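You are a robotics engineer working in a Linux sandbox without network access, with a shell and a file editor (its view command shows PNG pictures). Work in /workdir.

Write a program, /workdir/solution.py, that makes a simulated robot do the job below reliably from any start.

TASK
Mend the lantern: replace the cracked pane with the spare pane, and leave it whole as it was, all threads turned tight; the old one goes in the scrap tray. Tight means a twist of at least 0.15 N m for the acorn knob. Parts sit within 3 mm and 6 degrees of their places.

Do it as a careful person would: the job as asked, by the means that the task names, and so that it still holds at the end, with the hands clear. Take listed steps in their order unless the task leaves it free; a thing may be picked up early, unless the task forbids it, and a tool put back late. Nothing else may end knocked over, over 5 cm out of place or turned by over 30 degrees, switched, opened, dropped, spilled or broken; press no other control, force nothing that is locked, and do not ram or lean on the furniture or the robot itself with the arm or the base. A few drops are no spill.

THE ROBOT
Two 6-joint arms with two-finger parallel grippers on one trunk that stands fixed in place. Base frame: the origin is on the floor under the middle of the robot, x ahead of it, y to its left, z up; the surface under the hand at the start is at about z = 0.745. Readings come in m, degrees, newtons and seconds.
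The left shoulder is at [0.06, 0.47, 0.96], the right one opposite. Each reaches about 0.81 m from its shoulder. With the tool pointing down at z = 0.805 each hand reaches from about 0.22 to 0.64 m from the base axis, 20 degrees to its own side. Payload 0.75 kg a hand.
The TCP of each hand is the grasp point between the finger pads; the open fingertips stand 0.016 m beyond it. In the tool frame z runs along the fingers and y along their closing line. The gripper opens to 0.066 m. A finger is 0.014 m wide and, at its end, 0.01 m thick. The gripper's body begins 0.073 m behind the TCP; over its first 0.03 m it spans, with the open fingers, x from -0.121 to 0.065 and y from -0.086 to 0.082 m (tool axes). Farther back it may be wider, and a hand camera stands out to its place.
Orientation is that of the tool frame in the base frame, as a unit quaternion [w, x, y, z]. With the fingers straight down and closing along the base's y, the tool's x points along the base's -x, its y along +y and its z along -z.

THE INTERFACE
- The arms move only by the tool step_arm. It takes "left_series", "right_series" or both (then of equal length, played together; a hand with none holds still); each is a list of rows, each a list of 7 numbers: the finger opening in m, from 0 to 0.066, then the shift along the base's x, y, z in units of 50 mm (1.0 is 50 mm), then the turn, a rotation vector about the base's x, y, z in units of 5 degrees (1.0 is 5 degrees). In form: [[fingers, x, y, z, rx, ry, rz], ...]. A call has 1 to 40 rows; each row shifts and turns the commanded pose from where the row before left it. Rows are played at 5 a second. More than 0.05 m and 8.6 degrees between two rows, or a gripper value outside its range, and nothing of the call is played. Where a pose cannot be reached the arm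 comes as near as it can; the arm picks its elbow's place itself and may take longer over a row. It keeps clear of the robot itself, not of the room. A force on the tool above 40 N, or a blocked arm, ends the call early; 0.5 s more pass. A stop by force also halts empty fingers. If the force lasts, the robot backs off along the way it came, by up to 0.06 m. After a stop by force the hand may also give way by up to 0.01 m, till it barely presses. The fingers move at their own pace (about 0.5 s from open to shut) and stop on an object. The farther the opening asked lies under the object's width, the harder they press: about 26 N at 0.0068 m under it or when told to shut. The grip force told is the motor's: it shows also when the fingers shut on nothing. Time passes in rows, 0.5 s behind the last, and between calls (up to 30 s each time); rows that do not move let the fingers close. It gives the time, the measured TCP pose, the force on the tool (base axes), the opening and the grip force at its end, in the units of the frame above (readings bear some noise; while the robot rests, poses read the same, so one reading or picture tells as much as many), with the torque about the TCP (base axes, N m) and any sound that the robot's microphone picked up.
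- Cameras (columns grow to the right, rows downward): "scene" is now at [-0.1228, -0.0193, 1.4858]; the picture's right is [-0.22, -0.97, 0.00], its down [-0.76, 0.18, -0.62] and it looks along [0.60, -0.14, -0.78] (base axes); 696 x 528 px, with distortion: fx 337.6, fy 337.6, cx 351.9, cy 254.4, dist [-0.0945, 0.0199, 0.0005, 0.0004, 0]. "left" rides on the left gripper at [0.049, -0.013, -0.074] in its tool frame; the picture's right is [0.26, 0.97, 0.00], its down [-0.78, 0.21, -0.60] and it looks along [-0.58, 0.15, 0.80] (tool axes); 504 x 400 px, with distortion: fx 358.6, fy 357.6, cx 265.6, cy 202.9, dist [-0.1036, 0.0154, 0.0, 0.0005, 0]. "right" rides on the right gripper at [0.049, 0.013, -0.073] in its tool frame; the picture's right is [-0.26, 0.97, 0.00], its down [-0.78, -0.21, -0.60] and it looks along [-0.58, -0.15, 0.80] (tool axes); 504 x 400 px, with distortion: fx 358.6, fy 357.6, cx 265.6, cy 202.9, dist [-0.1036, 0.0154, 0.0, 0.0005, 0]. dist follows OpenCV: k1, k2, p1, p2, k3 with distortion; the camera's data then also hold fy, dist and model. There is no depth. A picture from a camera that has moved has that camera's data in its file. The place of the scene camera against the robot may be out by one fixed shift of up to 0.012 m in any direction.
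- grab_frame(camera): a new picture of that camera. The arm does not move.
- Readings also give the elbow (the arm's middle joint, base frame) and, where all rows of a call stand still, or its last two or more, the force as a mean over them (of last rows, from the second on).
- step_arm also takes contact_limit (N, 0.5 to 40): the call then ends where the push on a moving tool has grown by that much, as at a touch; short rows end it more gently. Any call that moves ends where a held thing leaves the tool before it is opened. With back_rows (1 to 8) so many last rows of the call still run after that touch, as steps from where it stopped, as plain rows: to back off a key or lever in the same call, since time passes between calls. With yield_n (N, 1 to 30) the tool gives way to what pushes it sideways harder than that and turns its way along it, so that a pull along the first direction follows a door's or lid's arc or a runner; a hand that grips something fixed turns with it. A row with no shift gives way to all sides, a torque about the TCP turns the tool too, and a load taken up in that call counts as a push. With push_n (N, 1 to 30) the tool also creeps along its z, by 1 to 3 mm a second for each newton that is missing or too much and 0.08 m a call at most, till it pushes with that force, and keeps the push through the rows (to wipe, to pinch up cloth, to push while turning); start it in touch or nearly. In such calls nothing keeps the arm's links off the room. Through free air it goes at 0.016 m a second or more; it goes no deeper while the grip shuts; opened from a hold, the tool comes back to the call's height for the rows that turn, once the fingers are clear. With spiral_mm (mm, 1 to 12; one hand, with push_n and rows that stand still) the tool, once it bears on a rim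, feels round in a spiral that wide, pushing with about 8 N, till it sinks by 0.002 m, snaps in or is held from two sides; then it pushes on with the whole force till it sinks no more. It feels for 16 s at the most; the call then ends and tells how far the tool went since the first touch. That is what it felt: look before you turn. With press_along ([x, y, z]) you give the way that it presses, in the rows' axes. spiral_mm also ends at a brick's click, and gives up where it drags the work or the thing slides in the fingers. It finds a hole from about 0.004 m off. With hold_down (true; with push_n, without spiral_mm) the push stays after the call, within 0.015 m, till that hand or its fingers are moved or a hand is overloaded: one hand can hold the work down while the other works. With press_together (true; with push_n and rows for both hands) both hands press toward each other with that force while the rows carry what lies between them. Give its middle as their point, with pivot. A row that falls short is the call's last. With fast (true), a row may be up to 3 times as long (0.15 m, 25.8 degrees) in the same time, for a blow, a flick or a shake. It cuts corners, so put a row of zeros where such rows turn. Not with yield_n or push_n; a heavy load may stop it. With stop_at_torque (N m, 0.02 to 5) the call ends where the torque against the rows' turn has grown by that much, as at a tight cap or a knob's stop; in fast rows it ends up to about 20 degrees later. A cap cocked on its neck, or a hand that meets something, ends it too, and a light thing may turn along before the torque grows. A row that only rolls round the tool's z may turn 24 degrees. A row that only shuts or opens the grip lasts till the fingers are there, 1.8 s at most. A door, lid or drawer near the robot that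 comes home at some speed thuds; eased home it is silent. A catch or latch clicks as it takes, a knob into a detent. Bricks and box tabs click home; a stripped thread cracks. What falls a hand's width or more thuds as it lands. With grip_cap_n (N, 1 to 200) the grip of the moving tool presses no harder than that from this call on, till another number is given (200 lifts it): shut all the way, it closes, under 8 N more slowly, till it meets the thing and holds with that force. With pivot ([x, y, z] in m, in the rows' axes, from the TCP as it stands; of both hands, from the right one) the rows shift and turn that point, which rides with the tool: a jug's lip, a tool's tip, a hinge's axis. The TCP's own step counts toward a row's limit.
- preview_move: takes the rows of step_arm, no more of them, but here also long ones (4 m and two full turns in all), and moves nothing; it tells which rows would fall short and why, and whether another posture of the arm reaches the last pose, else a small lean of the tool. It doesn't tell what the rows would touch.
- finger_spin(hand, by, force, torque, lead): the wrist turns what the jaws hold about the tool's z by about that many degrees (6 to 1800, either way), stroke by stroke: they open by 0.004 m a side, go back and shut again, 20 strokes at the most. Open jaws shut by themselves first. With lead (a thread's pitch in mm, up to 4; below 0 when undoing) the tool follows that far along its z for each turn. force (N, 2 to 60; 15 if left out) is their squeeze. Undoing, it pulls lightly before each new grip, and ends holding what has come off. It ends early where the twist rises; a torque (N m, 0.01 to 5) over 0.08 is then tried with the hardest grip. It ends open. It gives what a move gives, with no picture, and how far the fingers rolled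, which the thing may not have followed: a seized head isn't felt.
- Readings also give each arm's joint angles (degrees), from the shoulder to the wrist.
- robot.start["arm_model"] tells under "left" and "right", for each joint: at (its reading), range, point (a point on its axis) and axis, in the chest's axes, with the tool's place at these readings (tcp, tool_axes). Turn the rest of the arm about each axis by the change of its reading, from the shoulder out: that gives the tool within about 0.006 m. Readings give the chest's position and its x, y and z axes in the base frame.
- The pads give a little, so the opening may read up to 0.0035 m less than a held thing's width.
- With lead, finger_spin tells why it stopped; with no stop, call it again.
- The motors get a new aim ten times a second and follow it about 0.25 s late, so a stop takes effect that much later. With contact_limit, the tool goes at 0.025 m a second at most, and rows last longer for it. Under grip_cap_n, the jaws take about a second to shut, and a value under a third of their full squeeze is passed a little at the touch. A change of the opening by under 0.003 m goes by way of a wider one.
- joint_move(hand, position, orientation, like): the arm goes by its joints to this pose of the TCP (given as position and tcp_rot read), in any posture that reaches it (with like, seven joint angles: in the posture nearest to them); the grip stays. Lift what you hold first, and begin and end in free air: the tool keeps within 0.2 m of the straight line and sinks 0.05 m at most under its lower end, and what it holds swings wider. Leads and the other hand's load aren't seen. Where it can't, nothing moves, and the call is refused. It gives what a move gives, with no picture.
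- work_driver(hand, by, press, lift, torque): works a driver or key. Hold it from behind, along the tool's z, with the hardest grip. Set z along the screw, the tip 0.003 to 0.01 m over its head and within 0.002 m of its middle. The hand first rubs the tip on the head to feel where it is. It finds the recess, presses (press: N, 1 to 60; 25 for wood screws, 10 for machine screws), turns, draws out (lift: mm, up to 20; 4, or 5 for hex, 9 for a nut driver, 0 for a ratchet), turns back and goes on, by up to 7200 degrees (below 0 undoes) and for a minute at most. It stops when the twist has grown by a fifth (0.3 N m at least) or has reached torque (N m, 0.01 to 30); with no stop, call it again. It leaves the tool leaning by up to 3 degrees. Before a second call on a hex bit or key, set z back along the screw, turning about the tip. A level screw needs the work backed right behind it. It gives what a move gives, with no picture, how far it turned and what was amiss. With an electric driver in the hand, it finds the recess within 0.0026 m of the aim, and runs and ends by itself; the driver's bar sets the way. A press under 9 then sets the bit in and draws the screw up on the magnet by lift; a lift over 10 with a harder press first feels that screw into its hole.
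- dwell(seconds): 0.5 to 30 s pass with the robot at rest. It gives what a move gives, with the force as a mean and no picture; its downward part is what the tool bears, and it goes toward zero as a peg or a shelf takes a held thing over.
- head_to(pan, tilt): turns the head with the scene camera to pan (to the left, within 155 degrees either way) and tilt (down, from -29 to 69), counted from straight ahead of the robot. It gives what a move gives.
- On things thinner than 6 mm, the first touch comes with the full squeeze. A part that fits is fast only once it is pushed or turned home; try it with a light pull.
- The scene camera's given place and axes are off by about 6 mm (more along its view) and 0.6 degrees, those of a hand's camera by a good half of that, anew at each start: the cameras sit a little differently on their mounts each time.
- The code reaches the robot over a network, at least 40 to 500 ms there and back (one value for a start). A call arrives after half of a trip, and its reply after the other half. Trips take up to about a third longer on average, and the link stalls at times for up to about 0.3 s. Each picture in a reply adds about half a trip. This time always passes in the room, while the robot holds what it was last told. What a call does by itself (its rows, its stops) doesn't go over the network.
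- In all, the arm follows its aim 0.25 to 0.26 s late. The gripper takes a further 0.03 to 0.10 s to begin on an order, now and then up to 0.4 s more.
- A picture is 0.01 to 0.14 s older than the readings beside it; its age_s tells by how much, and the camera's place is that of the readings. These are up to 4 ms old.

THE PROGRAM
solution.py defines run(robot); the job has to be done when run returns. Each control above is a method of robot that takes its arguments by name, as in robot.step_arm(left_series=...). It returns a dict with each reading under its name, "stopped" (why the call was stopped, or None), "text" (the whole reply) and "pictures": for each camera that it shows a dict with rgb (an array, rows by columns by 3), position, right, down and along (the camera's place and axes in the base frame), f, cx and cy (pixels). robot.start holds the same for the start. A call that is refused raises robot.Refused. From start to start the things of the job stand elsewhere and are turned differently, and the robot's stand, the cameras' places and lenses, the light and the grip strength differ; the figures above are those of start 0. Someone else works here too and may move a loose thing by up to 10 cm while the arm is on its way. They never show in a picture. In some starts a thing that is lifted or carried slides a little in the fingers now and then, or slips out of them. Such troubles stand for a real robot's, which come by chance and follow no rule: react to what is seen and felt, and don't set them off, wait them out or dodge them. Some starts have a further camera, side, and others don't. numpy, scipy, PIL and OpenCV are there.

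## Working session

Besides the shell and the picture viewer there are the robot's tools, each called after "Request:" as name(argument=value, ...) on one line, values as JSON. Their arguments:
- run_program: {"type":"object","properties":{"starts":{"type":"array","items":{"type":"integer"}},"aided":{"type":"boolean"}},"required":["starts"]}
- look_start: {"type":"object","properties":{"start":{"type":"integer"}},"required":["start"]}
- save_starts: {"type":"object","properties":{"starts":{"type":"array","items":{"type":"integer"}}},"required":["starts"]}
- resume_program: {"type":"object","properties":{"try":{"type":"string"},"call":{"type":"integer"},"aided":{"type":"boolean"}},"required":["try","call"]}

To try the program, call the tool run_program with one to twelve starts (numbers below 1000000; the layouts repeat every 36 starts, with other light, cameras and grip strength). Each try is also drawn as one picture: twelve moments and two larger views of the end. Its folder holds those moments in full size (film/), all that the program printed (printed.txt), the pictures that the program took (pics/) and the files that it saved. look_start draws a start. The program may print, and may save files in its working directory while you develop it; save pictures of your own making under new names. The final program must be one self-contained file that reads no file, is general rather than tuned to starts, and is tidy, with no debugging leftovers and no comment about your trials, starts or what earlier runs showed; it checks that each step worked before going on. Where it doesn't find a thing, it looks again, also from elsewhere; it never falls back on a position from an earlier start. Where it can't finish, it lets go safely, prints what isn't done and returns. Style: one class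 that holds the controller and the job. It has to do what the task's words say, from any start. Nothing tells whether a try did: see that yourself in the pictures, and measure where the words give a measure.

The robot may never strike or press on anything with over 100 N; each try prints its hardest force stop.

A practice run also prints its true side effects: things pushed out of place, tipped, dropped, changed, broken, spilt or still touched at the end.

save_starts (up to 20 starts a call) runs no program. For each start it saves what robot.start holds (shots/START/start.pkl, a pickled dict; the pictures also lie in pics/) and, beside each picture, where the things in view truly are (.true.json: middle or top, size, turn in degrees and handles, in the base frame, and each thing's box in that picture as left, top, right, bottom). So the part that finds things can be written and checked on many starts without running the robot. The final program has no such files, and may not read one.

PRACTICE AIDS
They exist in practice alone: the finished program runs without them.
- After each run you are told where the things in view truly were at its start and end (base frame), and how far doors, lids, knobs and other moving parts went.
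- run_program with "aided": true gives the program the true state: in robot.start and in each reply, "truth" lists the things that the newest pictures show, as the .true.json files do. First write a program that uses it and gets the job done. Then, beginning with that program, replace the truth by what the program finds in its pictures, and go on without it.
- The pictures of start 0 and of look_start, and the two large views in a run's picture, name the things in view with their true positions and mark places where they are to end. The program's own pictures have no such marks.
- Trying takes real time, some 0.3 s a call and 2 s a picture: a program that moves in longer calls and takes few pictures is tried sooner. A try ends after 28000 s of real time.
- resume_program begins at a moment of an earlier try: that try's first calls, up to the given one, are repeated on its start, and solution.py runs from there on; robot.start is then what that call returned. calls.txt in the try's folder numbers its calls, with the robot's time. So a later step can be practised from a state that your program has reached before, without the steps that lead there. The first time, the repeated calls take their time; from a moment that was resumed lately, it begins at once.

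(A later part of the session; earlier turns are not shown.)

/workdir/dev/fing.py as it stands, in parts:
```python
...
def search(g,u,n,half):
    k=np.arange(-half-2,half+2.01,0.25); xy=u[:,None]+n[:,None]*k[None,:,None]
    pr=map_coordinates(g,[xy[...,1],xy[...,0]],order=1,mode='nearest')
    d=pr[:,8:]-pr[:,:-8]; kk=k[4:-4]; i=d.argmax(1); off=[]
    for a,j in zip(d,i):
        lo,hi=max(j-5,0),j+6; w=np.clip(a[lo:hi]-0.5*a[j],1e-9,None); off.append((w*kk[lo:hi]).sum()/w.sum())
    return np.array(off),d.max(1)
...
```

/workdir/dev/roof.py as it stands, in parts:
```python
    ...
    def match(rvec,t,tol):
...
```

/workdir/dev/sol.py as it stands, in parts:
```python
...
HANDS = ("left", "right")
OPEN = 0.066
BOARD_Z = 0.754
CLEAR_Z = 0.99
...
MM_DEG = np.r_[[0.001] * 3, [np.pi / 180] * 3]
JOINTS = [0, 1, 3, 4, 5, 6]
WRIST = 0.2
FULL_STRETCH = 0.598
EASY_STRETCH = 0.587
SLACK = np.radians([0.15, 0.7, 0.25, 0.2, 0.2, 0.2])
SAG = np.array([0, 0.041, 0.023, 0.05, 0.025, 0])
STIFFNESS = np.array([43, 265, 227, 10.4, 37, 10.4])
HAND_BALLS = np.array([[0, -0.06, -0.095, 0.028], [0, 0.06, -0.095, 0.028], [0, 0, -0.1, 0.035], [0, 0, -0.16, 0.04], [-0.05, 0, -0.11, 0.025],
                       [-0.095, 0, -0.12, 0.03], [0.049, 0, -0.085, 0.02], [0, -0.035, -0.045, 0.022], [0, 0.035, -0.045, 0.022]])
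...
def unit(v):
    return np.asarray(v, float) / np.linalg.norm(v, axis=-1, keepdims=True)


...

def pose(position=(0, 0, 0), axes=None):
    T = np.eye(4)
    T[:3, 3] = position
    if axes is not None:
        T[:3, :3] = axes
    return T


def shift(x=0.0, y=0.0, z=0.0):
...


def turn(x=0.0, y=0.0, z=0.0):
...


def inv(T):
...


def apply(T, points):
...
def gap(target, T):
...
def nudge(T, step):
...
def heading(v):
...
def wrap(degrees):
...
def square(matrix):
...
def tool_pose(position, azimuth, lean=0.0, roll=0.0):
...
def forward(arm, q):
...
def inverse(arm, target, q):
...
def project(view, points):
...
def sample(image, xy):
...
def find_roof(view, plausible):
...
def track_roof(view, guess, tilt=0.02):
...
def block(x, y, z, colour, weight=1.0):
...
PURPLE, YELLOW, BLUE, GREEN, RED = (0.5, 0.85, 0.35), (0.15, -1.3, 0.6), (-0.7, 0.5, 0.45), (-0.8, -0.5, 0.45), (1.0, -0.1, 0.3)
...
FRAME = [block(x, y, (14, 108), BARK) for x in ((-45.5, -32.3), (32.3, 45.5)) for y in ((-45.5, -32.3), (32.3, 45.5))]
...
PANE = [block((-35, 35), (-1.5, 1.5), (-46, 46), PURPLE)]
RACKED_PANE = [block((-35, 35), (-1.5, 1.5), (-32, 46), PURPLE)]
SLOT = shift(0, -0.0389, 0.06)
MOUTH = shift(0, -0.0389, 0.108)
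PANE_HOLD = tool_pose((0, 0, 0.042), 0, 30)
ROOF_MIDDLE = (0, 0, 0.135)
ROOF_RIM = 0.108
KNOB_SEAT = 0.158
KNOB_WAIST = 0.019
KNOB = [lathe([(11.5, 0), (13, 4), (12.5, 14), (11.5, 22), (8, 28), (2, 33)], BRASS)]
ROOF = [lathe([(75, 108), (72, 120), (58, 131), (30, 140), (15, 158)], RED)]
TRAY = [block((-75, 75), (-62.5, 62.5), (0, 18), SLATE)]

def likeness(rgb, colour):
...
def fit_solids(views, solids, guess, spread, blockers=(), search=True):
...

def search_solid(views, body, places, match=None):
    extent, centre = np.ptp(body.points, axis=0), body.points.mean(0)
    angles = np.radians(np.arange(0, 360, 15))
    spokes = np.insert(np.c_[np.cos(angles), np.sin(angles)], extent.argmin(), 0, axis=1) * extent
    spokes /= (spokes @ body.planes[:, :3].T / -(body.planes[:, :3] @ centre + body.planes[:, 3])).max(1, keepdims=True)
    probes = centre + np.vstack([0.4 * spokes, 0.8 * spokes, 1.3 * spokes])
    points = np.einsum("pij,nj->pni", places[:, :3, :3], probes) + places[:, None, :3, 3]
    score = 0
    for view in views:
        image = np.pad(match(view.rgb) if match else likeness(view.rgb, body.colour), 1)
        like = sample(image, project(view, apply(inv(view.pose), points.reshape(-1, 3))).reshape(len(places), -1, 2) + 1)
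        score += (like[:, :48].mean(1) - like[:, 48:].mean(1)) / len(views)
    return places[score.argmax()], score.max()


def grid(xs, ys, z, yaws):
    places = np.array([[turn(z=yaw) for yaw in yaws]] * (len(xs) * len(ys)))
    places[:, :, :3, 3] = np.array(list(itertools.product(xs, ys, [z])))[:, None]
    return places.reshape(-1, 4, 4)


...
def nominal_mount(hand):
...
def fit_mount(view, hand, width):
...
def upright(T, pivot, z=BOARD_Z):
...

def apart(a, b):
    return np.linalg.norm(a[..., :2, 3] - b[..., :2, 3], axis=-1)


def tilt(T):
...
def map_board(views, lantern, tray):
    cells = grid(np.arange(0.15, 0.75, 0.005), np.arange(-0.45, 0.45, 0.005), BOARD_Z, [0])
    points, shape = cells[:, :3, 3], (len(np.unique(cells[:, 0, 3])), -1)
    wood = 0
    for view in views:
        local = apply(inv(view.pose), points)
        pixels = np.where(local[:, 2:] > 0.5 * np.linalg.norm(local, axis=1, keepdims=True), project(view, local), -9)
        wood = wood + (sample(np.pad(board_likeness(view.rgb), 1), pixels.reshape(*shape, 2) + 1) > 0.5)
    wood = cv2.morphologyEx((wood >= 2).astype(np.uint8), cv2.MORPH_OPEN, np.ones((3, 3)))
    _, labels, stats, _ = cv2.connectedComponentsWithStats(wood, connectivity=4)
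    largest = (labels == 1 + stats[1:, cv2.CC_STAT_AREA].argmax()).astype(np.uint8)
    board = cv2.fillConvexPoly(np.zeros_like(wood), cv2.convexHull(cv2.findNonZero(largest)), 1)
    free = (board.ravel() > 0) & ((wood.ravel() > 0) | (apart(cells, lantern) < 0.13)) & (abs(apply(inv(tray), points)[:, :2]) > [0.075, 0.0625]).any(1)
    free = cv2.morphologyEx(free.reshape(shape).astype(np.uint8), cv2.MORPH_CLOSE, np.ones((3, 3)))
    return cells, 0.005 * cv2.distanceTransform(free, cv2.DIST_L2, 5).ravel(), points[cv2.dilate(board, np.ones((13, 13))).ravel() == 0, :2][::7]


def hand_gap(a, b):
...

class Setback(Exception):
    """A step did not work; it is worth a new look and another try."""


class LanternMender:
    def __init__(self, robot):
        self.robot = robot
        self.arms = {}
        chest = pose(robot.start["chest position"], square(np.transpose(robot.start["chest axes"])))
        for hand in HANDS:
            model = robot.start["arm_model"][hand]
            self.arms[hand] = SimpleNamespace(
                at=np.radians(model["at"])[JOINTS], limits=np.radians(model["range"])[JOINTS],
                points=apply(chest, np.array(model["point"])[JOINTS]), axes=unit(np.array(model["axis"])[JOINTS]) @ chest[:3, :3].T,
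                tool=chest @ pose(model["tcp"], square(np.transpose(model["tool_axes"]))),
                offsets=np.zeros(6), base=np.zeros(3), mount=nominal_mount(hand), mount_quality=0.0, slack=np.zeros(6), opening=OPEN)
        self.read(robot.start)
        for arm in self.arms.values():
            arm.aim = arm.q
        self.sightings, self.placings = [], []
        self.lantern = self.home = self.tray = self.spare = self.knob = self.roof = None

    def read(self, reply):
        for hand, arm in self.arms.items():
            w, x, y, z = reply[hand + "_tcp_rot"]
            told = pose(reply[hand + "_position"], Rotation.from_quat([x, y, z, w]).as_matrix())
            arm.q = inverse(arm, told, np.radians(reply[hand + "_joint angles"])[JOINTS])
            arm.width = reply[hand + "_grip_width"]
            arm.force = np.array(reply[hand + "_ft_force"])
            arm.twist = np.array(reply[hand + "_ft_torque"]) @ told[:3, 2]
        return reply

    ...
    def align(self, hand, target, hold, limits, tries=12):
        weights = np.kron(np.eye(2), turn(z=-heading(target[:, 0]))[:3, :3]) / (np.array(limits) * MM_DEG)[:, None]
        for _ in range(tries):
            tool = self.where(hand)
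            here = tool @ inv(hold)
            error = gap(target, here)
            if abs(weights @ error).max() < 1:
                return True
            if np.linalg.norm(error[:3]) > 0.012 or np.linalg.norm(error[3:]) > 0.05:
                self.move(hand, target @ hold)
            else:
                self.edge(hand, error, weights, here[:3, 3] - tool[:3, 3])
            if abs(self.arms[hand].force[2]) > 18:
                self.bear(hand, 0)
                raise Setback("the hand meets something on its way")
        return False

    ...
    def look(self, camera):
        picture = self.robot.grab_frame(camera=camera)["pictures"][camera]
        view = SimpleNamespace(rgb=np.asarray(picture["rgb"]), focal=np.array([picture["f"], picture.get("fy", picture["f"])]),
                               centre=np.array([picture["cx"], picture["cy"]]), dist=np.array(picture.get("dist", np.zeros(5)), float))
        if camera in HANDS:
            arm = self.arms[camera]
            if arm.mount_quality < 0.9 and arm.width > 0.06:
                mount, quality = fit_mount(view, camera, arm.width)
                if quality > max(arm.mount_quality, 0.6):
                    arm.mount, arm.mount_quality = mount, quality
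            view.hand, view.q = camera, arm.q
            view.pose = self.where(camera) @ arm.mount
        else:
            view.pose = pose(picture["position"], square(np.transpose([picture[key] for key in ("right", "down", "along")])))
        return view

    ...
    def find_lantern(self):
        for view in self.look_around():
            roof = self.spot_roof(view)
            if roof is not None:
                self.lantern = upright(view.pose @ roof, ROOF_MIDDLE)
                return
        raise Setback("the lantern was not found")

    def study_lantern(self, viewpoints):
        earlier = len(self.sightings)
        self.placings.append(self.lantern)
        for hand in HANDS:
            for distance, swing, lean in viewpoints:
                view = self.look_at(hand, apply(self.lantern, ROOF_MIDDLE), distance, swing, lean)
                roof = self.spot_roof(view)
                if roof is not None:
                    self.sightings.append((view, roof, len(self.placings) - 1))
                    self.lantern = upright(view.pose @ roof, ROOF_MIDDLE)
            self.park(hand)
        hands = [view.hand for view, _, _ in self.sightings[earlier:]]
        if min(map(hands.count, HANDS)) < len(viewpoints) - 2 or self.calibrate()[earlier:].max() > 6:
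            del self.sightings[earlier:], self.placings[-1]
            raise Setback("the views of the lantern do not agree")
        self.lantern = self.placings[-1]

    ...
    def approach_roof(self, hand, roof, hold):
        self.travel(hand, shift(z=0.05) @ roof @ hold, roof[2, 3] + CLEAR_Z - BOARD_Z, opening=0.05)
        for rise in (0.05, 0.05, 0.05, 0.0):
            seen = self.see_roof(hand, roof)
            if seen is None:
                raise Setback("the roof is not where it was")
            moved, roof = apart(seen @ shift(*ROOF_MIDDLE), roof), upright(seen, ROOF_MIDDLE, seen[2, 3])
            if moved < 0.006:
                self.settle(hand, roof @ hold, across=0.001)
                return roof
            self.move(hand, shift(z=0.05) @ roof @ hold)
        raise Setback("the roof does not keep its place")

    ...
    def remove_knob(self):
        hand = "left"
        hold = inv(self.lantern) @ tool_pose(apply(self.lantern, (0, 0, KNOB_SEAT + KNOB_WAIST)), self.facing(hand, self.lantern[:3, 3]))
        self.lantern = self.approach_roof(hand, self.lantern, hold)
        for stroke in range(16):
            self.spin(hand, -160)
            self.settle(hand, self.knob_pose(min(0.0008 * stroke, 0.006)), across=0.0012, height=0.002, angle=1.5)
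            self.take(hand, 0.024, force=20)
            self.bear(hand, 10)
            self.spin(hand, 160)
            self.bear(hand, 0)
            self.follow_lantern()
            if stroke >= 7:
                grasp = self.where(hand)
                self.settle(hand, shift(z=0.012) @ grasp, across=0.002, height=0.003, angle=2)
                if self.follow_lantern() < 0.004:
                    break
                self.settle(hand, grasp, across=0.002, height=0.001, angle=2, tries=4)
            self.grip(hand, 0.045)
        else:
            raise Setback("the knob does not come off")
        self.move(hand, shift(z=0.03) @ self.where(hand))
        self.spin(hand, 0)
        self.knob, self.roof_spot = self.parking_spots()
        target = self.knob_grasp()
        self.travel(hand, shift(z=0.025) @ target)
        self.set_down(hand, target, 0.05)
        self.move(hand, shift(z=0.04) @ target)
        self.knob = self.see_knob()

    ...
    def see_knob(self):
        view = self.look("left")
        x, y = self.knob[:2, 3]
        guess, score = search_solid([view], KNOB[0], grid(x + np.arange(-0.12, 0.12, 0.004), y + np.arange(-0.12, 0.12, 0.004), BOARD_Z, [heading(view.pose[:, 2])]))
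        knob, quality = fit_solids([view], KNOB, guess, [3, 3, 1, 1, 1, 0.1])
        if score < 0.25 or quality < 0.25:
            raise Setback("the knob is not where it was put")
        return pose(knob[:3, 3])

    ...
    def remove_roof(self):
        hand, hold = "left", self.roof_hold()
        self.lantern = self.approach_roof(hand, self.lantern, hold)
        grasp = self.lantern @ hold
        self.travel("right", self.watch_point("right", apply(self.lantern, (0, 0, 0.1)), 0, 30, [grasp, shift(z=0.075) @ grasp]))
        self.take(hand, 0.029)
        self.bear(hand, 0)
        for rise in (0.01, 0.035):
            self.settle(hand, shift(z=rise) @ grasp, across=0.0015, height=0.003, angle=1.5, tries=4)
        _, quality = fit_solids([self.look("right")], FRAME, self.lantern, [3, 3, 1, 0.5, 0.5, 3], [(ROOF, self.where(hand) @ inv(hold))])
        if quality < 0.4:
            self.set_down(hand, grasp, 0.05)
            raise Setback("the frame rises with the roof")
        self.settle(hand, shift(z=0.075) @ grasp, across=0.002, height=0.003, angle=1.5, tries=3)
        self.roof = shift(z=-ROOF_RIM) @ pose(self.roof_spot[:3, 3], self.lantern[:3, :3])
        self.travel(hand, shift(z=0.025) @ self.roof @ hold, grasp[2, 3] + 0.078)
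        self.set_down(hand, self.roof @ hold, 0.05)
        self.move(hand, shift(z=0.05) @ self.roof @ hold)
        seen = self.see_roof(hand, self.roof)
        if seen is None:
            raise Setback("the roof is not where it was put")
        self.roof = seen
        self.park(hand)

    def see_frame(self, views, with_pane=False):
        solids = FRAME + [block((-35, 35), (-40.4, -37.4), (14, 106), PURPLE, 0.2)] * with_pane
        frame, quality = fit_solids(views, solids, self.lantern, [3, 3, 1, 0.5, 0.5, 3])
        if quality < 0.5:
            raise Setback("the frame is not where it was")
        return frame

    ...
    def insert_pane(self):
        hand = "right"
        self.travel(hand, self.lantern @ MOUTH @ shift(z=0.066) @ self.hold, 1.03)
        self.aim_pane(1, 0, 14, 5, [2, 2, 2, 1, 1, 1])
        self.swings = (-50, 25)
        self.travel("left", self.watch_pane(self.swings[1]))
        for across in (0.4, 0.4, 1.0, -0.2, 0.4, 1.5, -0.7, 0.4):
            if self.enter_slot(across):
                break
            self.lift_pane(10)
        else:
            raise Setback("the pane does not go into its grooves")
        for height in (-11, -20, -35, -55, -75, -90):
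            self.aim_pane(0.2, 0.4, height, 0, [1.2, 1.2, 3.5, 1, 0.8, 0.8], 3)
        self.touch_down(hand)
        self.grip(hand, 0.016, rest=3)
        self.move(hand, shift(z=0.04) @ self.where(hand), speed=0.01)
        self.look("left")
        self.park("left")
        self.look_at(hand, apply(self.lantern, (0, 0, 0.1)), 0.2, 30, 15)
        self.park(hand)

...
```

View /workdir/dev/a.png

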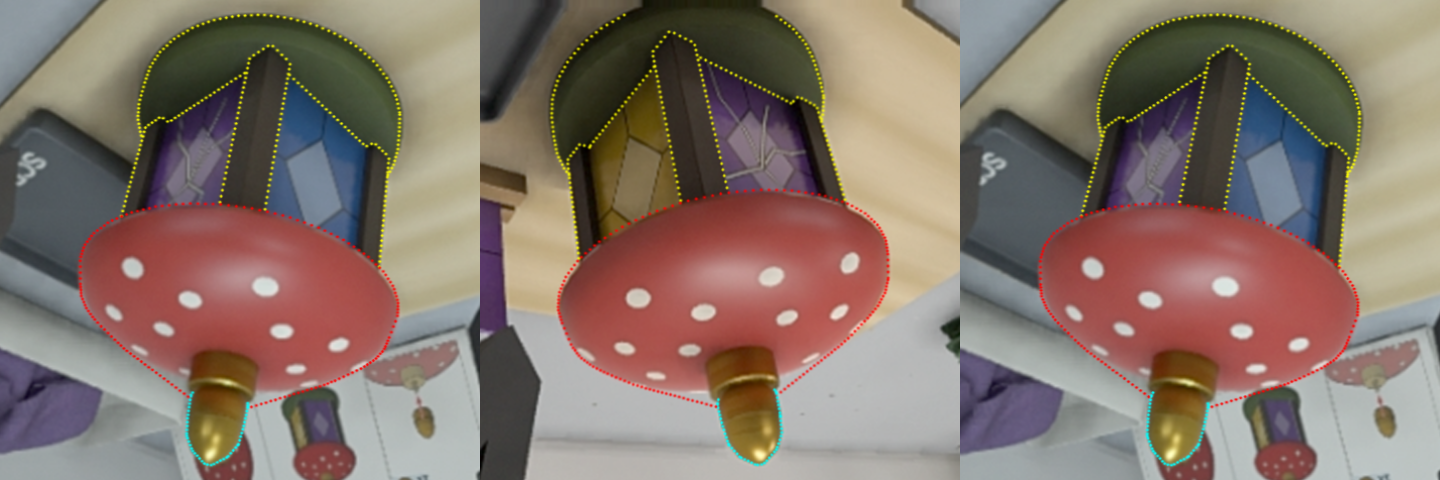

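```bash
cd /workdir; python3 - <<'EOF'
import numpy as np,re
s=open('dev/sol.py').read()
old=re.search(r"DOT_HEIGHTS = np.array\(\[(.*?)\]\)",s).group(1)
new=', '.join('%.2f'%(float(x)+2.1) for x in old.split(','))
s=s.replace(old,new).replace("KNOB_WAIST = 0.019","KNOB_WAIST = 0.02")
head=s[:s.index('class Setback')]
a=head.index('def search_solid'); b=head.index('def grid(')
head=head[:a]+'''def search_solids(views, solids, places, match=None):
    angles = np.radians(np.arange(0, 360, 15))
    scores = np.zeros(len(places))
    for body, view in itertools.product(solids, views):
        extent, centre = np.ptp(body.points, axis=0), body.points.mean(0)
        spokes = np.insert(np.c_[np.cos(angles), np.sin(angles)], extent.argmin(), 0, axis=1) * extent
        spokes /= (spokes @ body.planes[:, :3].T / -(body.planes[:, :3] @ centre + body.planes[:, 3])).max(1, keepdims=True)
        probes = centre + np.vstack([0.4 * spokes, 0.8 * spokes, 1.3 * spokes])
        image = np.pad(match(view.rgb) if match else likeness(view.rgb, body.colour), 1)
        seen = inv(view.pose) @ places
        pixels = project(view, apply(inv(view.pose), places[:, :3, :3] @ centre + places[:, :3, 3]))
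        visible = np.nonzero((pixels > 0).all(1) & (pixels < view.rgb.shape[1::-1]).all(1))[0]
        for first in range(0, len(visible), 5000):
            part = visible[first:first + 5000]
            points = probes @ seen[part, :3, :3].transpose(0, 2, 1) + seen[part, None, :3, 3]
            like = sample(image, project(view, points.reshape(-1, 3)).reshape(len(part), -1, 2) + 1)
            scores[part] += (like[:, :48].mean(1) - like[:, 48:].mean(1)) / len(views) / len(solids)
    return places[scores.argmax()], scores.max()


'''+head[b:]
head=head.replace("SLOT = shift(0, -0.0389, 0.06)","GLAZED_FRAME = FRAME + [block((-35, 35), (-40.4, -37.4), (14, 106), PURPLE, 0.2)]\nSLOT = shift(0, -0.0389, 0.06)")
head=head.replace("KNOB = [lathe","WIDTHS = {\"knob\": (0.0205, 0.0275), \"lantern\": (0.0205, 0.0275), \"roof\": (0.0255, 0.0325), \"pane\": (0.0008, 0.006)}\nKNOB = [lathe")
open('dev/top.py','w').write(head)
EOF
cat > dev/cls.py <<'EOF'
class Setback(Exception):
    """A step did not work; it is worth a new look and another try."""


class LanternMender:
    """Drives both arms and their cameras, and mends the lantern with them."""

    def __init__(self, robot):
        self.robot = robot
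        self.arms = {}
        chest = pose(robot.start["chest position"], square(np.transpose(robot.start["chest axes"])))
        for hand in HANDS:
            model = robot.start["arm_model"][hand]
            self.arms[hand] = SimpleNamespace(
                at=np.radians(model["at"])[JOINTS], limits=np.radians(model["range"])[JOINTS],
                points=apply(chest, np.array(model["point"])[JOINTS]), axes=unit(np.array(model["axis"])[JOINTS]) @ chest[:3, :3].T,
                tool=chest @ pose(model["tcp"], square(np.transpose(model["tool_axes"]))),
                offsets=np.zeros(6), base=np.zeros(3), mount=nominal_mount(hand), mount_quality=0.0,
                slack=np.zeros(6), opening=OPEN, load=None, hold=None)
        self.read(robot.start)
        for arm in self.arms.values():
            arm.aim = arm.q
        self.sightings, self.placings, self.board_views, self.drags, self.undone = [], [], [], [], []
        self.lantern = self.home = self.tray = self.spare = self.knob = self.roof = None
        self.roof_on, self.knob_on, self.spare_racked = True, True, True
        self.swings = (-50, 25)

    # Moving the arms

    def read(self, reply):
        """Takes the readings of a reply."""
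        for hand, arm in self.arms.items():
            w, x, y, z = reply[hand + "_tcp_rot"]
            told = pose(reply[hand + "_position"], Rotation.from_quat([x, y, z, w]).as_matrix())
            arm.q = inverse(arm, told, np.radians(reply[hand + "_joint angles"])[JOINTS])
            arm.width = reply[hand + "_grip_width"]
            arm.force = np.array(reply[hand + "_ft_force"])
            arm.twist = np.array(reply[hand + "_ft_torque"]) @ told[:3, 2]
        return reply

    def where(self, hand, q=None):
        """The calibrated pose of the tool."""
        arm = self.arms[hand]
        return shift(*arm.base) @ forward(arm, (arm.q if q is None else q) + arm.offsets)[0]

    def to_wrist(self, hand, T):
        arm = self.arms[hand]
        return T[:3, 3] - WRIST * T[:3, 2] - arm.base - arm.points[1]

    def stretch(self, hand, T):
        """How far the wrist is from the shoulder with the tool at T."""
        return np.linalg.norm(self.to_wrist(hand, T))

    def reach(self, hand, places):
        return np.linalg.norm(places[..., :2, 3] - self.arms[hand].points[1][:2], axis=-1)

    def facing(self, hand, point):
        """The azimuth of the tool over a point at which the wrist is not rolled."""
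        return heading(self.arms[hand].points[1][:2] - np.asarray(point)[:2])

    def joints_for(self, hand, target, seed):
        arm = self.arms[hand]
        excess = max(self.stretch(hand, target) - FULL_STRETCH, 0) * unit(self.to_wrist(hand, target))
        return inverse(arm, shift(*(-arm.base - excess)) @ target, seed + arm.offsets) - arm.offsets

    def sag(self, hand, q):
        """How far the joints hang under their aim."""
        return SAG * forward(self.arms[hand], q)[1][2]

    def play(self, hand, aims, rest=1, most=8.5, **options):
        """Sends joint aims as rows. Tells whether a torque stop that was asked for ended them."""
        arm = self.arms[hand]
        poses = [forward(arm, q)[0] for q in (arm.aim, *aims)]
        rows = []
        for before, after in zip(poses, poses[1:]):
            step = gap(after, before) / np.r_[[0.05] * 3, [np.radians(5)] * 3]
            parts = int(np.ceil(max(np.linalg.norm(step[:3]) / 0.98, np.linalg.norm(step[3:]) * 5 / most, 1e-3)))
            rows += [[float(arm.opening), *map(float, step / parts)]] * parts
        rows += [[float(arm.opening), 0, 0, 0, 0, 0, 0]] * rest
        for first in range(0, len(rows), 40):
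            reply = self.read(self.robot.step_arm(**{hand + "_series": rows[first:first + 40]}, **options))
            if reply["stopped"] or "out of reach" in reply["text"]:
                arm.aim, arm.slack = arm.q, np.zeros(6)
                if "torque grew" in str(reply["stopped"]):
                    return True
                raise Setback(reply["stopped"] or "the arm fell short of its aim")
        arm.aim = aims[-1] if len(aims) else arm.aim
        return False

    def path(self, hand, targets, speed=0.025, spin=7.0):
        """The joint angles along straight lines through the targets, or None if the arm cannot follow them."""
        arm = self.arms[hand]
        here, path = self.where(hand), [arm.q]
        for target in targets:
            step = gap(target, here)
            count = int(np.ceil(max(np.linalg.norm(step[:3]) / speed, np.degrees(np.linalg.norm(step[3:])) / spin, 1e-3)))
            for i in range(1, count + 1):
                q = self.joints_for(hand, nudge(here, step * i / count), path[-1])
                if (abs(q - arm.limits.mean(1)) > np.ptp(arm.limits, axis=1) / 2 - 0.03).any() or q[4] < 0.15 or abs(q - path[-1]).max() > 0.8:
                    return None
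                path.append(q)
            here = target
        return path

    def move(self, hand, *targets, opening=None, **pace):
        """Goes through the targets, leading each joint by its sag and its friction."""
        arm = self.arms[hand]
        path = self.path(hand, targets, **pace)
        if path is None:
            raise Setback("the arm cannot go that way")
        if opening is not None:
            arm.opening = opening
        slack, aims = arm.slack, []
        bias = arm.aim - arm.q - slack - self.sag(hand, arm.q)
        for before, q in zip(path, path[1:]):
            slack = np.clip(slack + q - before, -SLACK, SLACK)
            aims.append(q + slack + self.sag(hand, q) + bias)
        self.play(hand, aims)
        arm.slack = np.clip(path[-1] + slack - arm.q, -SLACK, SLACK)

    def route(self, hand, target, height=None):
        """Up, across and down to the target."""
        height = height or CLEAR_Z + 0.035 * (self.arms[hand].load == "pane")
        return [shift(z=max(height - T[2, 3], 0)) @ T for T in (self.where(hand), target)] + [target]

    def travel(self, hand, target, height=None, opening=None):
        self.move(hand, *self.route(hand, target, height), opening=opening)

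    def park(self, hand):
        """Takes the hand out of the way, to its own side."""
        point = (0.3, 0.33 if hand == "left" else -0.33, 1.04)
        self.travel(hand, tool_pose(point, self.facing(hand, point)), opening=None if self.arms[hand].load else OPEN)

    def sync(self, hand):
        """Gives the arm an aim that is known exactly, a little above where it is."""
        arm = self.arms[hand]
        T = shift(z=0.02) @ forward(arm, arm.q)[0]
        q = inverse(arm, T, arm.q)
        x, y, z, w = Rotation.from_matrix(T[:3, :3]).as_quat()
        self.read(self.robot.joint_move(hand=hand, position=T[:3, 3].tolist(), orientation=[w, x, y, z], like=np.degrees(np.insert(q, 2, 0)).tolist()))
        arm.aim, arm.slack = q, np.zeros(6)

    def spin(self, hand, angle, speed=16.0, **options):
        """Rolls the last joint to an angle."""
        arm = self.arms[hand]
        end = np.r_[arm.aim[:5], np.radians(angle)]
        count = int(np.ceil(np.degrees(abs(end[5] - arm.aim[5])) / speed + 1e-6))
        return self.play(hand, np.linspace(arm.aim, end, count + 1)[1:], most=23, **options)

    def bear(self, hand, force):
        """Aims the soft joints so that the hand presses straight down with this force and no other."""
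        arm = self.arms[hand]
        arm.slack = np.zeros(6)
        aim = arm.q + self.sag(hand, arm.q) - force * forward(arm, arm.q)[1][2] / STIFFNESS
        self.play(hand, np.linspace(arm.aim, aim, 3)[1:], rest=2)

    def touch_down(self, hand, force=5.0):
        """Lets the hand sink till it rests on something."""
        for _ in range(8):
            before = self.where(hand)[2, 3]
            self.bear(hand, force)
            if before - self.where(hand)[2, 3] < 0.0005:
                if self.arms[hand].force[2] > 2.5:
                    break
                force += 2
        self.bear(hand, 0)

    def edge(self, hand, error, weights, lever):
        """One small step against an error, made mostly with the joints that stick least."""
        arm = self.arms[hand]
        jacobian = forward(arm, arm.q + arm.offsets)[1]
        jacobian[:3] += np.cross(jacobian[3:].T, lever).T
        misses = weights @ error
        effort = np.diag(1 / np.radians([5, 0.4, 5, 0.8, 5, 5]))
        step = 0.7 * np.linalg.lstsq(np.r_[weights @ jacobian, effort], np.r_[misses * (abs(misses) > 0.9), np.zeros(6)], rcond=None)[0]
        slack, wanted = np.clip(arm.slack + step * [0, 0.5, 0, 0, 0, 0], -SLACK, SLACK), arm.q + step
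        self.play(hand, [arm.aim + step + slack - arm.slack])
        arm.slack = np.clip(wanted + slack - arm.q, -SLACK, SLACK)

    def align(self, hand, target, hold, limits, tries=12):
        """Brings a frame that rides with the tool to the target, within limits in mm and degrees along the target's heading."""
        weights = np.kron(np.eye(2), turn(z=-heading(target[:, 0]))[:3, :3]) / (np.array(limits) * MM_DEG)[:, None]
        for _ in range(tries):
            tool = self.where(hand)
            here = tool @ inv(hold)
            error = gap(target, here)
            if abs(weights @ error).max() < 1:
                return
            if np.linalg.norm(error[:3]) > 0.012 or np.linalg.norm(error[3:]) > 0.05:
                self.move(hand, target @ hold)
            else:
                self.edge(hand, error, weights, here[:3, 3] - tool[:3, 3])
            if abs(self.arms[hand].force[2]) > 22:
                self.bear(hand, 0)
                raise Setback("the hand meets something on its way")

    def settle(self, hand, target, across=0.7, height=1.5, angle=0.8, tries=12):
        self.align(hand, target, np.eye(4), [across, across, height, angle, angle, angle], tries)

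    def grip(self, hand, opening, rest=2, **options):
        self.arms[hand].opening = opening
        self.play(hand, [], rest=rest, **options)

    def pinch(self, hand, name, force=200):
        """Shuts the fingers and checks by their width that the part is between them."""
        self.grip(hand, 0.0, grip_cap_n=force)
        if not WIDTHS[name][0] < self.arms[hand].width < WIDTHS[name][1]:
            raise Setback(f"the fingers did not close on the {name}")

    def take(self, hand, name, place):
        """Grips the part that stands at this place, to carry it."""
        self.pinch(hand, name)
        self.arms[hand].load, self.arms[hand].hold = name, inv(place) @ self.where(hand)

    def holds(self, hand):
        arm = self.arms[hand]
        return arm.load is not None and arm.width > 0.5 * WIDTHS[arm.load][0]

    def carried(self, hand):
        """The pose of the part in the hand."""
        return self.where(hand) @ inv(self.arms[hand].hold)

    def release(self, hand):
        arm = self.arms[hand]
        arm.load = None
        self.grip(hand, min(arm.width + (0.022 if arm.width > 0.01 else 0.014), OPEN), rest=3)

    def set_down(self, hand, place):
        """Lowers the part in the hand till it rests at this place, and lets go."""
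        self.settle(hand, shift(z=0.004) @ place @ self.arms[hand].hold, 1.7, 2, 1.2, tries=6)
        self.touch_down(hand)
        self.release(hand)

    def back_off(self, hand, height=0.05):
        self.move(hand, shift(z=height) @ self.where(hand), speed=0.015)

    def clearance(self, tool):
        """The least distance of the hand at this pose from the lantern, the spare and what stands round the board."""
        x, y = self.lantern[:2, 3]
        columns = [[x, y, 0.077, 0.135], [x, y, 0.035, 0.17]] if self.roof_on else [[x, y, 0.065, 0.11], [x, y, 0.01, 0.17]]
        if self.spare_racked:
            columns += [[*apply(self.spare, (along, 0, 0))[:2], 0.012, 0.092] for along in (-0.025, 0, 0.025)]
        columns = np.vstack([columns, np.c_[self.beyond, np.tile([0, 0.056], (len(self.beyond), 1))]])
        balls = apply(tool, HAND_BALLS[:, :3])[:, None]
        aside, above = np.linalg.norm(balls[..., :2] - columns[:, :2], axis=2) - columns[:, 2], balls[..., 2] - BOARD_Z - columns[:, 3]
        return (np.hypot(aside.clip(0), above.clip(0)) - HAND_BALLS[:, 3:]).min()

    def handiest(self, hand, tools):
        """Of several tool poses, the one with room round the hand and an easy posture."""
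        def cost(tool):
            q = self.joints_for(hand, tool, self.arms[hand].q)
            cramped = max(0.025 - self.clearance(tool), 0) + max(self.stretch(hand, tool) - 0.575, 0)
            return 30 * cramped + 0.1 * abs(q[5]) + 0.1 * abs(q[3]) + 5 * max(0.5 - q[4], 0) + 5 * max(abs(q[5]) - 2.7, 0) + max(abs(q[3]) - 1.6, 0)

        ranked = sorted(tools, key=cost)
        return next((tool for tool in ranked if self.path(hand, self.route(hand, tool))), ranked[0])

    # Looking

    def look(self, camera):
        """A picture with its camera's pose. Open fingers in it calibrate a hand camera's mount."""
        picture = self.robot.grab_frame(camera=camera)["pictures"][camera]
        view = SimpleNamespace(rgb=np.asarray(picture["rgb"]), focal=np.array([picture["f"], picture.get("fy", picture["f"])]),
                               centre=np.array([picture["cx"], picture["cy"]]), dist=np.array(picture.get("dist", np.zeros(5)), float))
        if camera in HANDS:
            arm = self.arms[camera]
            if arm.mount_quality < 0.9 and arm.width > 0.06 and self.home is None:
                mount, quality = fit_mount(view, camera, arm.width)
                if quality > max(arm.mount_quality, 0.6):
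                    arm.mount, arm.mount_quality = mount, quality
            view.hand, view.q = camera, arm.q
            view.pose = self.where(camera) @ arm.mount
        else:
            view.pose = pose(picture["position"], square(np.transpose([picture[key] for key in ("right", "down", "along")])))
        return view

    def viewpoint(self, hand, point, distance, swing=0.0, lean=0.0, floor=CLEAR_Z):
        """The tool pose from which the hand's camera sees the point; it leans more where the arm is too short."""
        mount = self.arms[hand].mount
        for lean in np.arange(lean, 61, 3):
            T = tool_pose((0, 0, 0), self.facing(hand, point) + swing, lean)
            T[:3, 3] = point - apply(T @ mount, distance * unit([0, -0.15, 1]))
            T[:3, 3] += max(floor - T[2, 3], 0) / (T @ mount)[2, 2] * (T @ mount)[:3, 2]
            if self.stretch(hand, T) < EASY_STRETCH:
                break
        return T

    def look_at(self, hand, point, distance, swing=0.0, lean=0.0):
        """Looks at a point with a hand's camera, from as near the asked side as the arm can."""
        floor = CLEAR_Z + 0.035 * (self.arms[hand].load == "pane")
        for share in (1.0, 0.75, 0.5, 0.25, 0.0):
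            target = self.viewpoint(hand, np.asarray(point), distance, share * swing, share * lean, floor)
            if self.path(hand, self.route(hand, target)):
                break
        self.travel(hand, target)
        return self.look(hand)

    def find(self, spot, hands):
        """Looks over the board from one place after another till spot finds its thing; None if it never does."""
        for hand in hands:
            side = 1 if hand == "left" else -1
            for x, y, swing in ((0.45, 0.12, 0), (0.45, -0.05, 0), (0.42, 0.25, 30), (0.45, 0.05, -35)):
                found = spot(self.look_at(hand, (x, y * side, BOARD_Z + 0.03), 0.42, swing * side))
                if found is not None:
                    break
            self.park(hand)
            if found is not None:
                return found
        return None

    def spot_roof(self, view):
        roof = find_roof(view, lambda T: tilt(T) < 25 and -0.14 < T[2, 3] - BOARD_Z < 0.08)
        return None if roof is None else view.pose @ roof

    def see_roof(self, hand, guess):
        """The roof as the hand's camera sees it now, near the guess or anywhere in the picture."""
        view = self.look(hand)
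        roof = track_roof(view, guess)
        roof = self.spot_roof(view) if roof is None else roof
        if roof is None:
            raise Setback("the roof is not where it was")
        return roof

    def spot_frame(self, view):
        near = np.arange(-0.14, 0.141, 0.007)
        places = grid(self.lantern[0, 3] + near, self.lantern[1, 3] + near, BOARD_Z, heading(self.lantern[:, 0]) + np.arange(-45, 46, 9))
        guess, _ = search_solids([view], FRAME[4:7], places)
        frame, quality = fit_solids([view], FRAME, guess, [6, 6, 1, 0.5, 0.5, 6])
        return upright(frame, (0, 0, 0.1)) if quality > 0.5 else None

    def see_frame(self, views, solids=FRAME, blockers=()):
        frame, quality = fit_solids(views, solids, self.lantern, [3, 3, 1, 0.5, 0.5, 3], blockers)
        if quality < 0.45:
            raise Setback("the frame is not where it was")
        return frame

    def spot_tray(self, view):
        places = grid(np.arange(0.22, 0.66, 0.012), np.arange(-0.46, 0.24, 0.012), BOARD_Z, range(0, 180, 15))
        guess, score = search_solids([view], TRAY, places[apart(places, self.lantern) > 0.11], tray_likeness)
        tray, quality = max((fit_solids([view], TRAY, guess @ turn(z=yaw), [8, 8, 1, 0.3, 0.3, 6]) for yaw in (0, 90)), key=lambda fit: fit[1])
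        return upright(tray, (0, 0, 0)) if score > 0.3 and quality > 0.45 else None

    def spot_spare(self, view):
        places = grid(np.arange(0.26, 0.7, 0.008), np.arange(-0.42, 0.28, 0.008), BOARD_Z + 0.046, range(-135, -44, 15))
        guess, score = search_solids([view], RACKED_PANE, places[apart(places, self.lantern) > 0.09])
        spare, quality = fit_solids([view], RACKED_PANE, guess, [8, 8, 1, 2, 1, 6])
        return spare if score > 0.25 and quality > 0.45 else None

    def spot_knob(self, view):
        places = grid(np.arange(0.2, 0.66, 0.004), np.arange(-0.36, 0.4, 0.004), BOARD_Z, [0])
        guess, score = search_solids([view], KNOB, places[apart(places, self.lantern) > 0.085])
        knob, quality = fit_solids([view], KNOB, guess, [3, 3, 1, 1, 1, 0.1])
        return pose(knob[:3, 3]) if score > 0.25 and quality > 0.25 else None

    def find_lantern(self):
        """Finds the lantern by the dots on its roof, or by its frame where the roof is off."""
        if self.arms["left"].load != "roof":
            fixed = (self.spot_roof(self.look(camera)) for camera in ("scene", "side") if camera in self.robot.start["pictures"])
            roof = None if self.sightings else next((roof for roof in fixed if roof is not None), None)
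            roof = self.find(self.spot_roof, HANDS) if roof is None else roof
            if roof is None:
                raise Setback("the roof was not found")
            self.roof_on = apply(roof, ROOF_MIDDLE)[2] > BOARD_Z + 0.09
            if self.roof_on:
                self.lantern = upright(roof, ROOF_MIDDLE)
                return
            self.roof = roof
        frame = self.find(self.spot_frame, HANDS[::-1])
        if frame is None:
            raise Setback("the lantern was not found")
        self.lantern = frame

    def calibrate(self):
        """Fits each arm's joint offsets so that all views of the roof agree. Gives each view's misfit."""
        middle = shift(*ROOF_MIDDLE)

        def placed(x):
            return [shift(*step[:2]) @ T @ turn(z=step[2]) for T, step in zip(self.placings, x[18:].reshape(-1, 3))]

        def misfit(x):
            errors, places, faults = [], placed(x), dict(zip(HANDS, x[:18].reshape(2, 9)))
            for view, roof, placing in self.sightings:
                arm, fault = self.arms[view.hand], faults[view.hand]
                seen = shift(*fault[6:]) @ forward(arm, view.q + fault[:6])[0] @ arm.mount @ roof
                errors.append(gap(seen @ middle, places[placing] @ middle) / np.r_[[0.0005] * 3, [0.003] * 3])
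            return np.r_[np.ravel(errors), 0.7 * x[:18] / spread, x[18:] / np.tile([1, 1, 100], len(places))]

        spread = np.tile(np.r_[np.radians([1, 0.7, 0.7, 2.5, 2.5, 2.5]), [0.003] * 3], 2)
        first = np.concatenate([np.r_[arm.offsets, arm.base] for arm in self.arms.values()] + [np.zeros(3 * len(self.placings))])
        fit = least_squares(misfit, first, x_scale=[1e-3] * 18 + [1e-3, 1e-3, 0.1] * len(self.placings), loss="soft_l1", f_scale=2, max_nfev=25)
        misfits = abs(fit.fun[:6 * len(self.sightings)]).reshape(-1, 6).max(1)
        for arm, fault in zip(self.arms.values(), fit.x[:18].reshape(2, 9)):
            arm.offsets, arm.base = fault[:6], fault[6:]
        self.placings = placed(fit.x)
        return misfits

    def study_lantern(self, viewpoints):
        """Looks at the roof from several sides with both hands, and calibrates the arms on it."""
        earlier = len(self.sightings)
        self.placings.append(self.lantern)
        for hand in HANDS:
            for distance, swing, lean in viewpoints:
                view = self.look_at(hand, apply(self.lantern, ROOF_MIDDLE), distance, swing, lean)
                roof = self.spot_roof(view)
                if roof is not None:
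                    self.sightings.append((view, inv(view.pose) @ roof, len(self.placings) - 1))
                    self.lantern = upright(roof, ROOF_MIDDLE)
            self.park(hand)
        hands = [view.hand for view, _, _ in self.sightings[earlier:]]
        if min(map(hands.count, HANDS)) < len(viewpoints) - 2 or self.calibrate()[earlier:].max() > 8:
            del self.sightings[earlier:], self.placings[-1]
            self.calibrate()
            raise Setback("the views of the lantern do not agree")
        self.lantern = self.placings[-1]

    def survey_board(self):
        """Finds the tray and the spare pane, and maps the free part of the board."""
        for hand, y in (("left", 0.18), ("right", -0.16)):
            self.board_views += [self.look_at(hand, (x, y, BOARD_Z), 0.45, swing) for x, swing in ((0.42, 30 * np.sign(y)), (0.47, 0))]
            self.park(hand)
        for name, spot in (("tray", self.spot_tray), ("spare", self.spot_spare))[:1 + self.spare_racked]:
            found = spot(self.board_views[-1])
            found = self.find(spot, HANDS[::-1]) if found is None else found
            if found is not None:
                setattr(self, name, found)
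            elif getattr(self, name) is None:
                raise Setback(f"the {name} was not found")
        views = [view for view, _, _ in self.sightings] + self.board_views
        for view in views:
            view.pose = self.where(view.hand, view.q) @ self.arms[view.hand].mount
        self.cells, self.room, self.beyond = map_board(views, self.lantern, self.tray)

    # The whole lantern

    def survey(self):
        self.withdraw()
        self.find_lantern()
        self.study_lantern([(0.3, 0, 15), (0.24, 40, 10), (0.22, 0, 0), (0.24, -40, 10), (0.2, 0, 35), (0.17, 0, 15)])
        self.survey_board()

    def work_place(self):
        """A free place and a heading at which both hands can work on the lantern."""
        strain = np.maximum(self.reach("left", self.cells) - 0.545, self.reach("right", self.cells) - 0.635)
        squeeze = self.cells[:, 1, 3] + 0.21 - self.cells[self.room > 0.01, 1, 3].max()
        distance = apart(self.cells, self.lantern)
        cost = strain.clip(-0.015) + 5 * (strain - 0.012).clip(0) + 5 * (0.085 - self.room).clip(0) + 2 * squeeze.clip(0) + 0.05 * distance
        askew = wrap(self.facing("right", self.lantern[:3, 3]) + 3 - heading(self.lantern[:, 0]))
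        if cost[distance.argmin()] < cost.min() + 0.025 and abs(askew) < 10:
            return self.lantern
        place = self.cells[cost.argmin()]
        return place @ turn(z=self.facing("right", place[:3, 3]) + 3)

    def approach_roof(self, hand, roof, hold):
        """Brings the open hand to its hold on the roof or the knob, following the roof if it has moved."""
        self.travel(hand, shift(z=0.05) @ roof @ hold, opening=0.05)
        for _ in range(4):
            seen = self.see_roof(hand, roof)
            moved, roof = apart(seen @ shift(*ROOF_MIDDLE), roof), level(seen, ROOF_MIDDLE)
            if moved > 0.02:
                break
            if moved < 0.006:
                self.settle(hand, shift(z=0.025) @ roof @ hold, 2, 4, 2, tries=3)
                seen = level(self.see_roof(hand, roof), ROOF_MIDDLE)
                if apart(seen, roof) > 0.006:
                    break
                self.settle(hand, seen @ hold, 0.85)
                return seen
            self.move(hand, shift(z=0.05) @ roof @ hold)
        raise Setback("the roof has moved")

    def carry_lantern(self, place):
        """Carries the lantern by its knob, just above the board."""
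        if apart(self.lantern, place) < 0.01 and abs(wrap(heading(place[:, 0]) - heading(self.lantern[:, 0]))) < 5:
            return
        waist, lift = (0, 0, KNOB_SEAT + KNOB_WAIST), shift(z=0.03)

        def awkwardness(choice):
            hand, hold = choice
            tools = [lift @ T @ hold for T in (self.lantern, place)]
            swing = max(abs(wrap(heading(T[:, 0]) - self.facing(hand, T[:3, 3]))) for T in tools)
            return tilt(hold @ turn(x=180)) + 0.05 * swing + 2000 * max(*(self.stretch(hand, T) - 0.58 for T in tools), 0) + 3 * (hand == "right")

        hand, hold = min(((hand, tool_pose(waist, azimuth, lean)) for hand in HANDS for azimuth in range(0, 360, 10) for lean in range(0, 36, 5)), key=awkwardness)
        arm = self.arms[hand]
        self.take(hand, "lantern", self.approach_roof(hand, self.lantern, hold))
        self.home = self.lantern if self.home is None else self.home
        self.settle(hand, lift @ self.lantern @ arm.hold, 3.5, 5, 1.6, tries=3)
        self.move(hand, lift @ place @ arm.hold, speed=0.012, spin=4)
        arm.hold = inv(self.see_roof(hand, self.carried(hand))) @ self.where(hand)
        self.set_down(hand, place)
        self.back_off(hand)
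        seen = self.see_roof(hand, place)
        self.lantern = upright(seen, ROOF_MIDDLE)
        self.park(hand)
        if tilt(seen) > 4 or apart(self.lantern, place) > 0.015:
            raise Setback("the lantern does not stand where it was to go")

    def bring_lantern(self):
        self.carry_lantern(self.work_place())
        self.study_lantern([(0.24, 30, 10), (0.2, -20, 20), (0.17, 0, 15)])
        self.home = self.lantern if self.home is None else self.home

    def return_lantern(self):
        """Puts the lantern back where it stood, or as near to that as the tray allows."""
        near = np.arange(-0.1, 0.101, 0.005)
        places = grid(self.home[0, 3] + near, self.home[1, 3] + near, BOARD_Z, [heading(self.home[:, 0])])
        aside = np.linalg.norm((abs(apply(inv(self.tray), places[:, :3, 3])[:, :2]) - TRAY_HALF).clip(0), axis=1)
        self.carry_lantern(places[(apart(places, self.home) + 10 * (0.074 - aside).clip(0)).argmin()])

    # The knob

    def knob_pose(self, rise):
        """The left tool's pose on the lantern's axis, with the knob this far above its seat."""
        return tool_pose(apply(self.lantern, (0, 0, KNOB_SEAT + KNOB_WAIST + rise)), heading(self.where("left")[:, 0]))

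    def follow_lantern(self):
        """Updates the lantern's place from the left hand's camera. Gives its height over the board and how far it has turned."""
        seen = self.see_roof("left", self.lantern)
        turned = abs(wrap(heading(seen[:, 0]) - heading(self.lantern[:, 0])))
        self.lantern = upright(seen, (0, 0, KNOB_SEAT))
        return seen[2, 3] - BOARD_Z, turned

    def approach_knob(self):
        waist = apply(self.lantern, (0, 0, KNOB_SEAT + KNOB_WAIST))
        self.lantern = upright(self.approach_roof("left", self.lantern, inv(self.lantern) @ tool_pose(waist, self.facing("left", waist))), ROOF_MIDDLE)

    def regrip_knob(self, angle, rise, force=20):
        self.grip("left", 0.045)
        self.spin("left", angle)
        self.settle("left", self.knob_pose(rise), 1, 2.5, 1.2, tries=8)
        self.pinch("left", "knob", force)

    def stroke(self, angle, press, **options):
        """Turns the gripped knob, pressing down so that the lantern stays put. Tells whether the thread held against it."""
        self.bear("left", press)
        stopped = self.spin("left", angle, **options)
        if not stopped:
            self.drags.append(abs(self.arms["left"].twist))
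            self.bear("left", 0)
        return self.follow_lantern()[1] > 12 or stopped

    def knob_holds(self):
        """A light pull on the gripped knob: tells whether the lantern comes with it."""
        grasp = self.where("left")
        self.settle("left", shift(z=0.011) @ grasp, 1.7, 3, 1.6, tries=6)
        if self.follow_lantern()[0] < 0.003:
            return False
        self.settle("left", grasp, 1.7, 1.5, 1.6, tries=4)
        self.bear("left", 0)
        self.follow_lantern()
        return True

    def unscrew_knob(self):
        self.approach_knob()
        for press in (14, 20, 26):
            self.regrip_knob(-160, 0, 200)
            if not self.stroke(-120, press, speed=6):
                break
        for number in range(16):
            self.regrip_knob(-160, min(0.0009 * number, 0.006))
            self.stroke(160, 8)
            if number >= 6 and not self.knob_holds():
                self.take("left", "knob", self.where("left") @ inv(tool_pose((0, 0, KNOB_WAIST), 0)))
                self.knob_on = False
                self.back_off("left", 0.03)
                self.spin("left", 0)
                return
        raise Setback("the knob does not come off")

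    def parking_spots(self):
        """Two free places for the knob and the roof, within the left hand's reach."""
        margin = np.minimum(0.55 - self.reach("left", self.cells), apart(self.cells, self.lantern) - 0.165)
        usable = np.nonzero((margin > min(-0.02, margin[self.room > 0.02].max() - 0.06)) & (self.room > 0.02))[0][::3]
        cells, margin, room = self.cells[usable], margin[usable], self.room[usable]
        knob, roof = np.minimum(margin, room - 0.035), np.minimum(margin + 0.005, room - 0.055)
        if self.knob is not None:
            return self.knob, cells[np.minimum(roof, apart(cells, self.knob) - 0.115).argmax()]
        both = np.minimum(np.minimum.outer(knob, roof), apart(cells[:, None], cells) - 0.115)
        i, j = np.unravel_index((both + 0.1 * np.add.outer(knob, roof)).argmax(), both.shape)
        return cells[i], cells[j]

    def knob_grasp(self, knob):
        waist = apply(knob, (0, 0, KNOB_WAIST))
        return self.handiest("left", [tool_pose(waist, self.facing("left", waist) + swing) for swing in range(-135, 136, 15)])

    def see_knob(self):
        knob = self.spot_knob(self.look("left"))
        if knob is None:
            raise Setback("the knob is not where it was")
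        return knob

    def remove_knob(self):
        if self.knob_on:
            self.unscrew_knob()
        if self.holds("left"):
            place = self.knob_grasp(self.parking_spots()[0]) @ inv(self.arms["left"].hold)
            self.travel("left", shift(z=0.025) @ place @ self.arms["left"].hold)
            self.set_down("left", place)
            self.back_off("left", 0.04)
            self.knob = self.see_knob()

    def take_knob(self):
        hand, arm = "left", self.arms["left"]
        hold = inv(self.knob) @ self.knob_grasp(self.knob)
        self.travel(hand, shift(z=0.045) @ self.knob @ hold, opening=0.05)
        for rise in (0.025, 0.0):
            knob = self.see_knob()
            if apart(knob, self.knob) > 0.015:
                raise Setback("the knob has moved")
            self.knob = knob
            self.settle(hand, shift(z=rise) @ knob @ hold, 0.7 + 40 * rise, 1.5 + 60 * rise)
        self.take(hand, "knob", self.knob)
        x, _, z = inv(arm.hold)[:3, 3]
        arm.hold = inv(pose((x, 0, z), inv(arm.hold)[:3, :3]))
        self.knob = None
        self.back_off(hand, 0.03)

    def start_knob(self):
        """Sets the knob on the rod and turns it in till a light pull shows that the thread has taken."""
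        hand, arm = "left", self.arms["left"]
        self.travel(hand, tool_pose(apply(self.lantern, (0, 0, KNOB_SEAT + KNOB_WAIST + 0.045)), self.facing(hand, self.lantern[:3, 3])))
        for aside in ((0, 0), (0, 0), (1.3, 0), (-1.3, 0), (0, 1.3), (0, -1.3), (2.6, 0), (-2.6, 0)):
            self.settle(hand, self.knob_pose(0.024), 2, 3, 2, tries=3)
            self.spin(hand, 160)
            self.follow_lantern()
            seat = pose(apply(self.lantern, (0, 0, KNOB_SEAT))) @ turn(z=heading(self.carried(hand)[:, 0]))
            seat[:3, 3] += self.where(hand)[:3, :2] @ aside / 1000
            for rise, tries in ((0.016, 12), (0.012, 4), (0.009, 3)):
                self.align(hand, shift(z=rise) @ seat, arm.hold, [0.5, 0.5, 1.5, 1, 1, 3], tries)
            self.touch_down(hand, 4)
            self.stroke(-160, 6, speed=10)
            if self.knob_holds():
                arm.load, self.knob_on = None, True
                return
        raise Setback("the knob does not take its thread")

    def tighten_knob(self):
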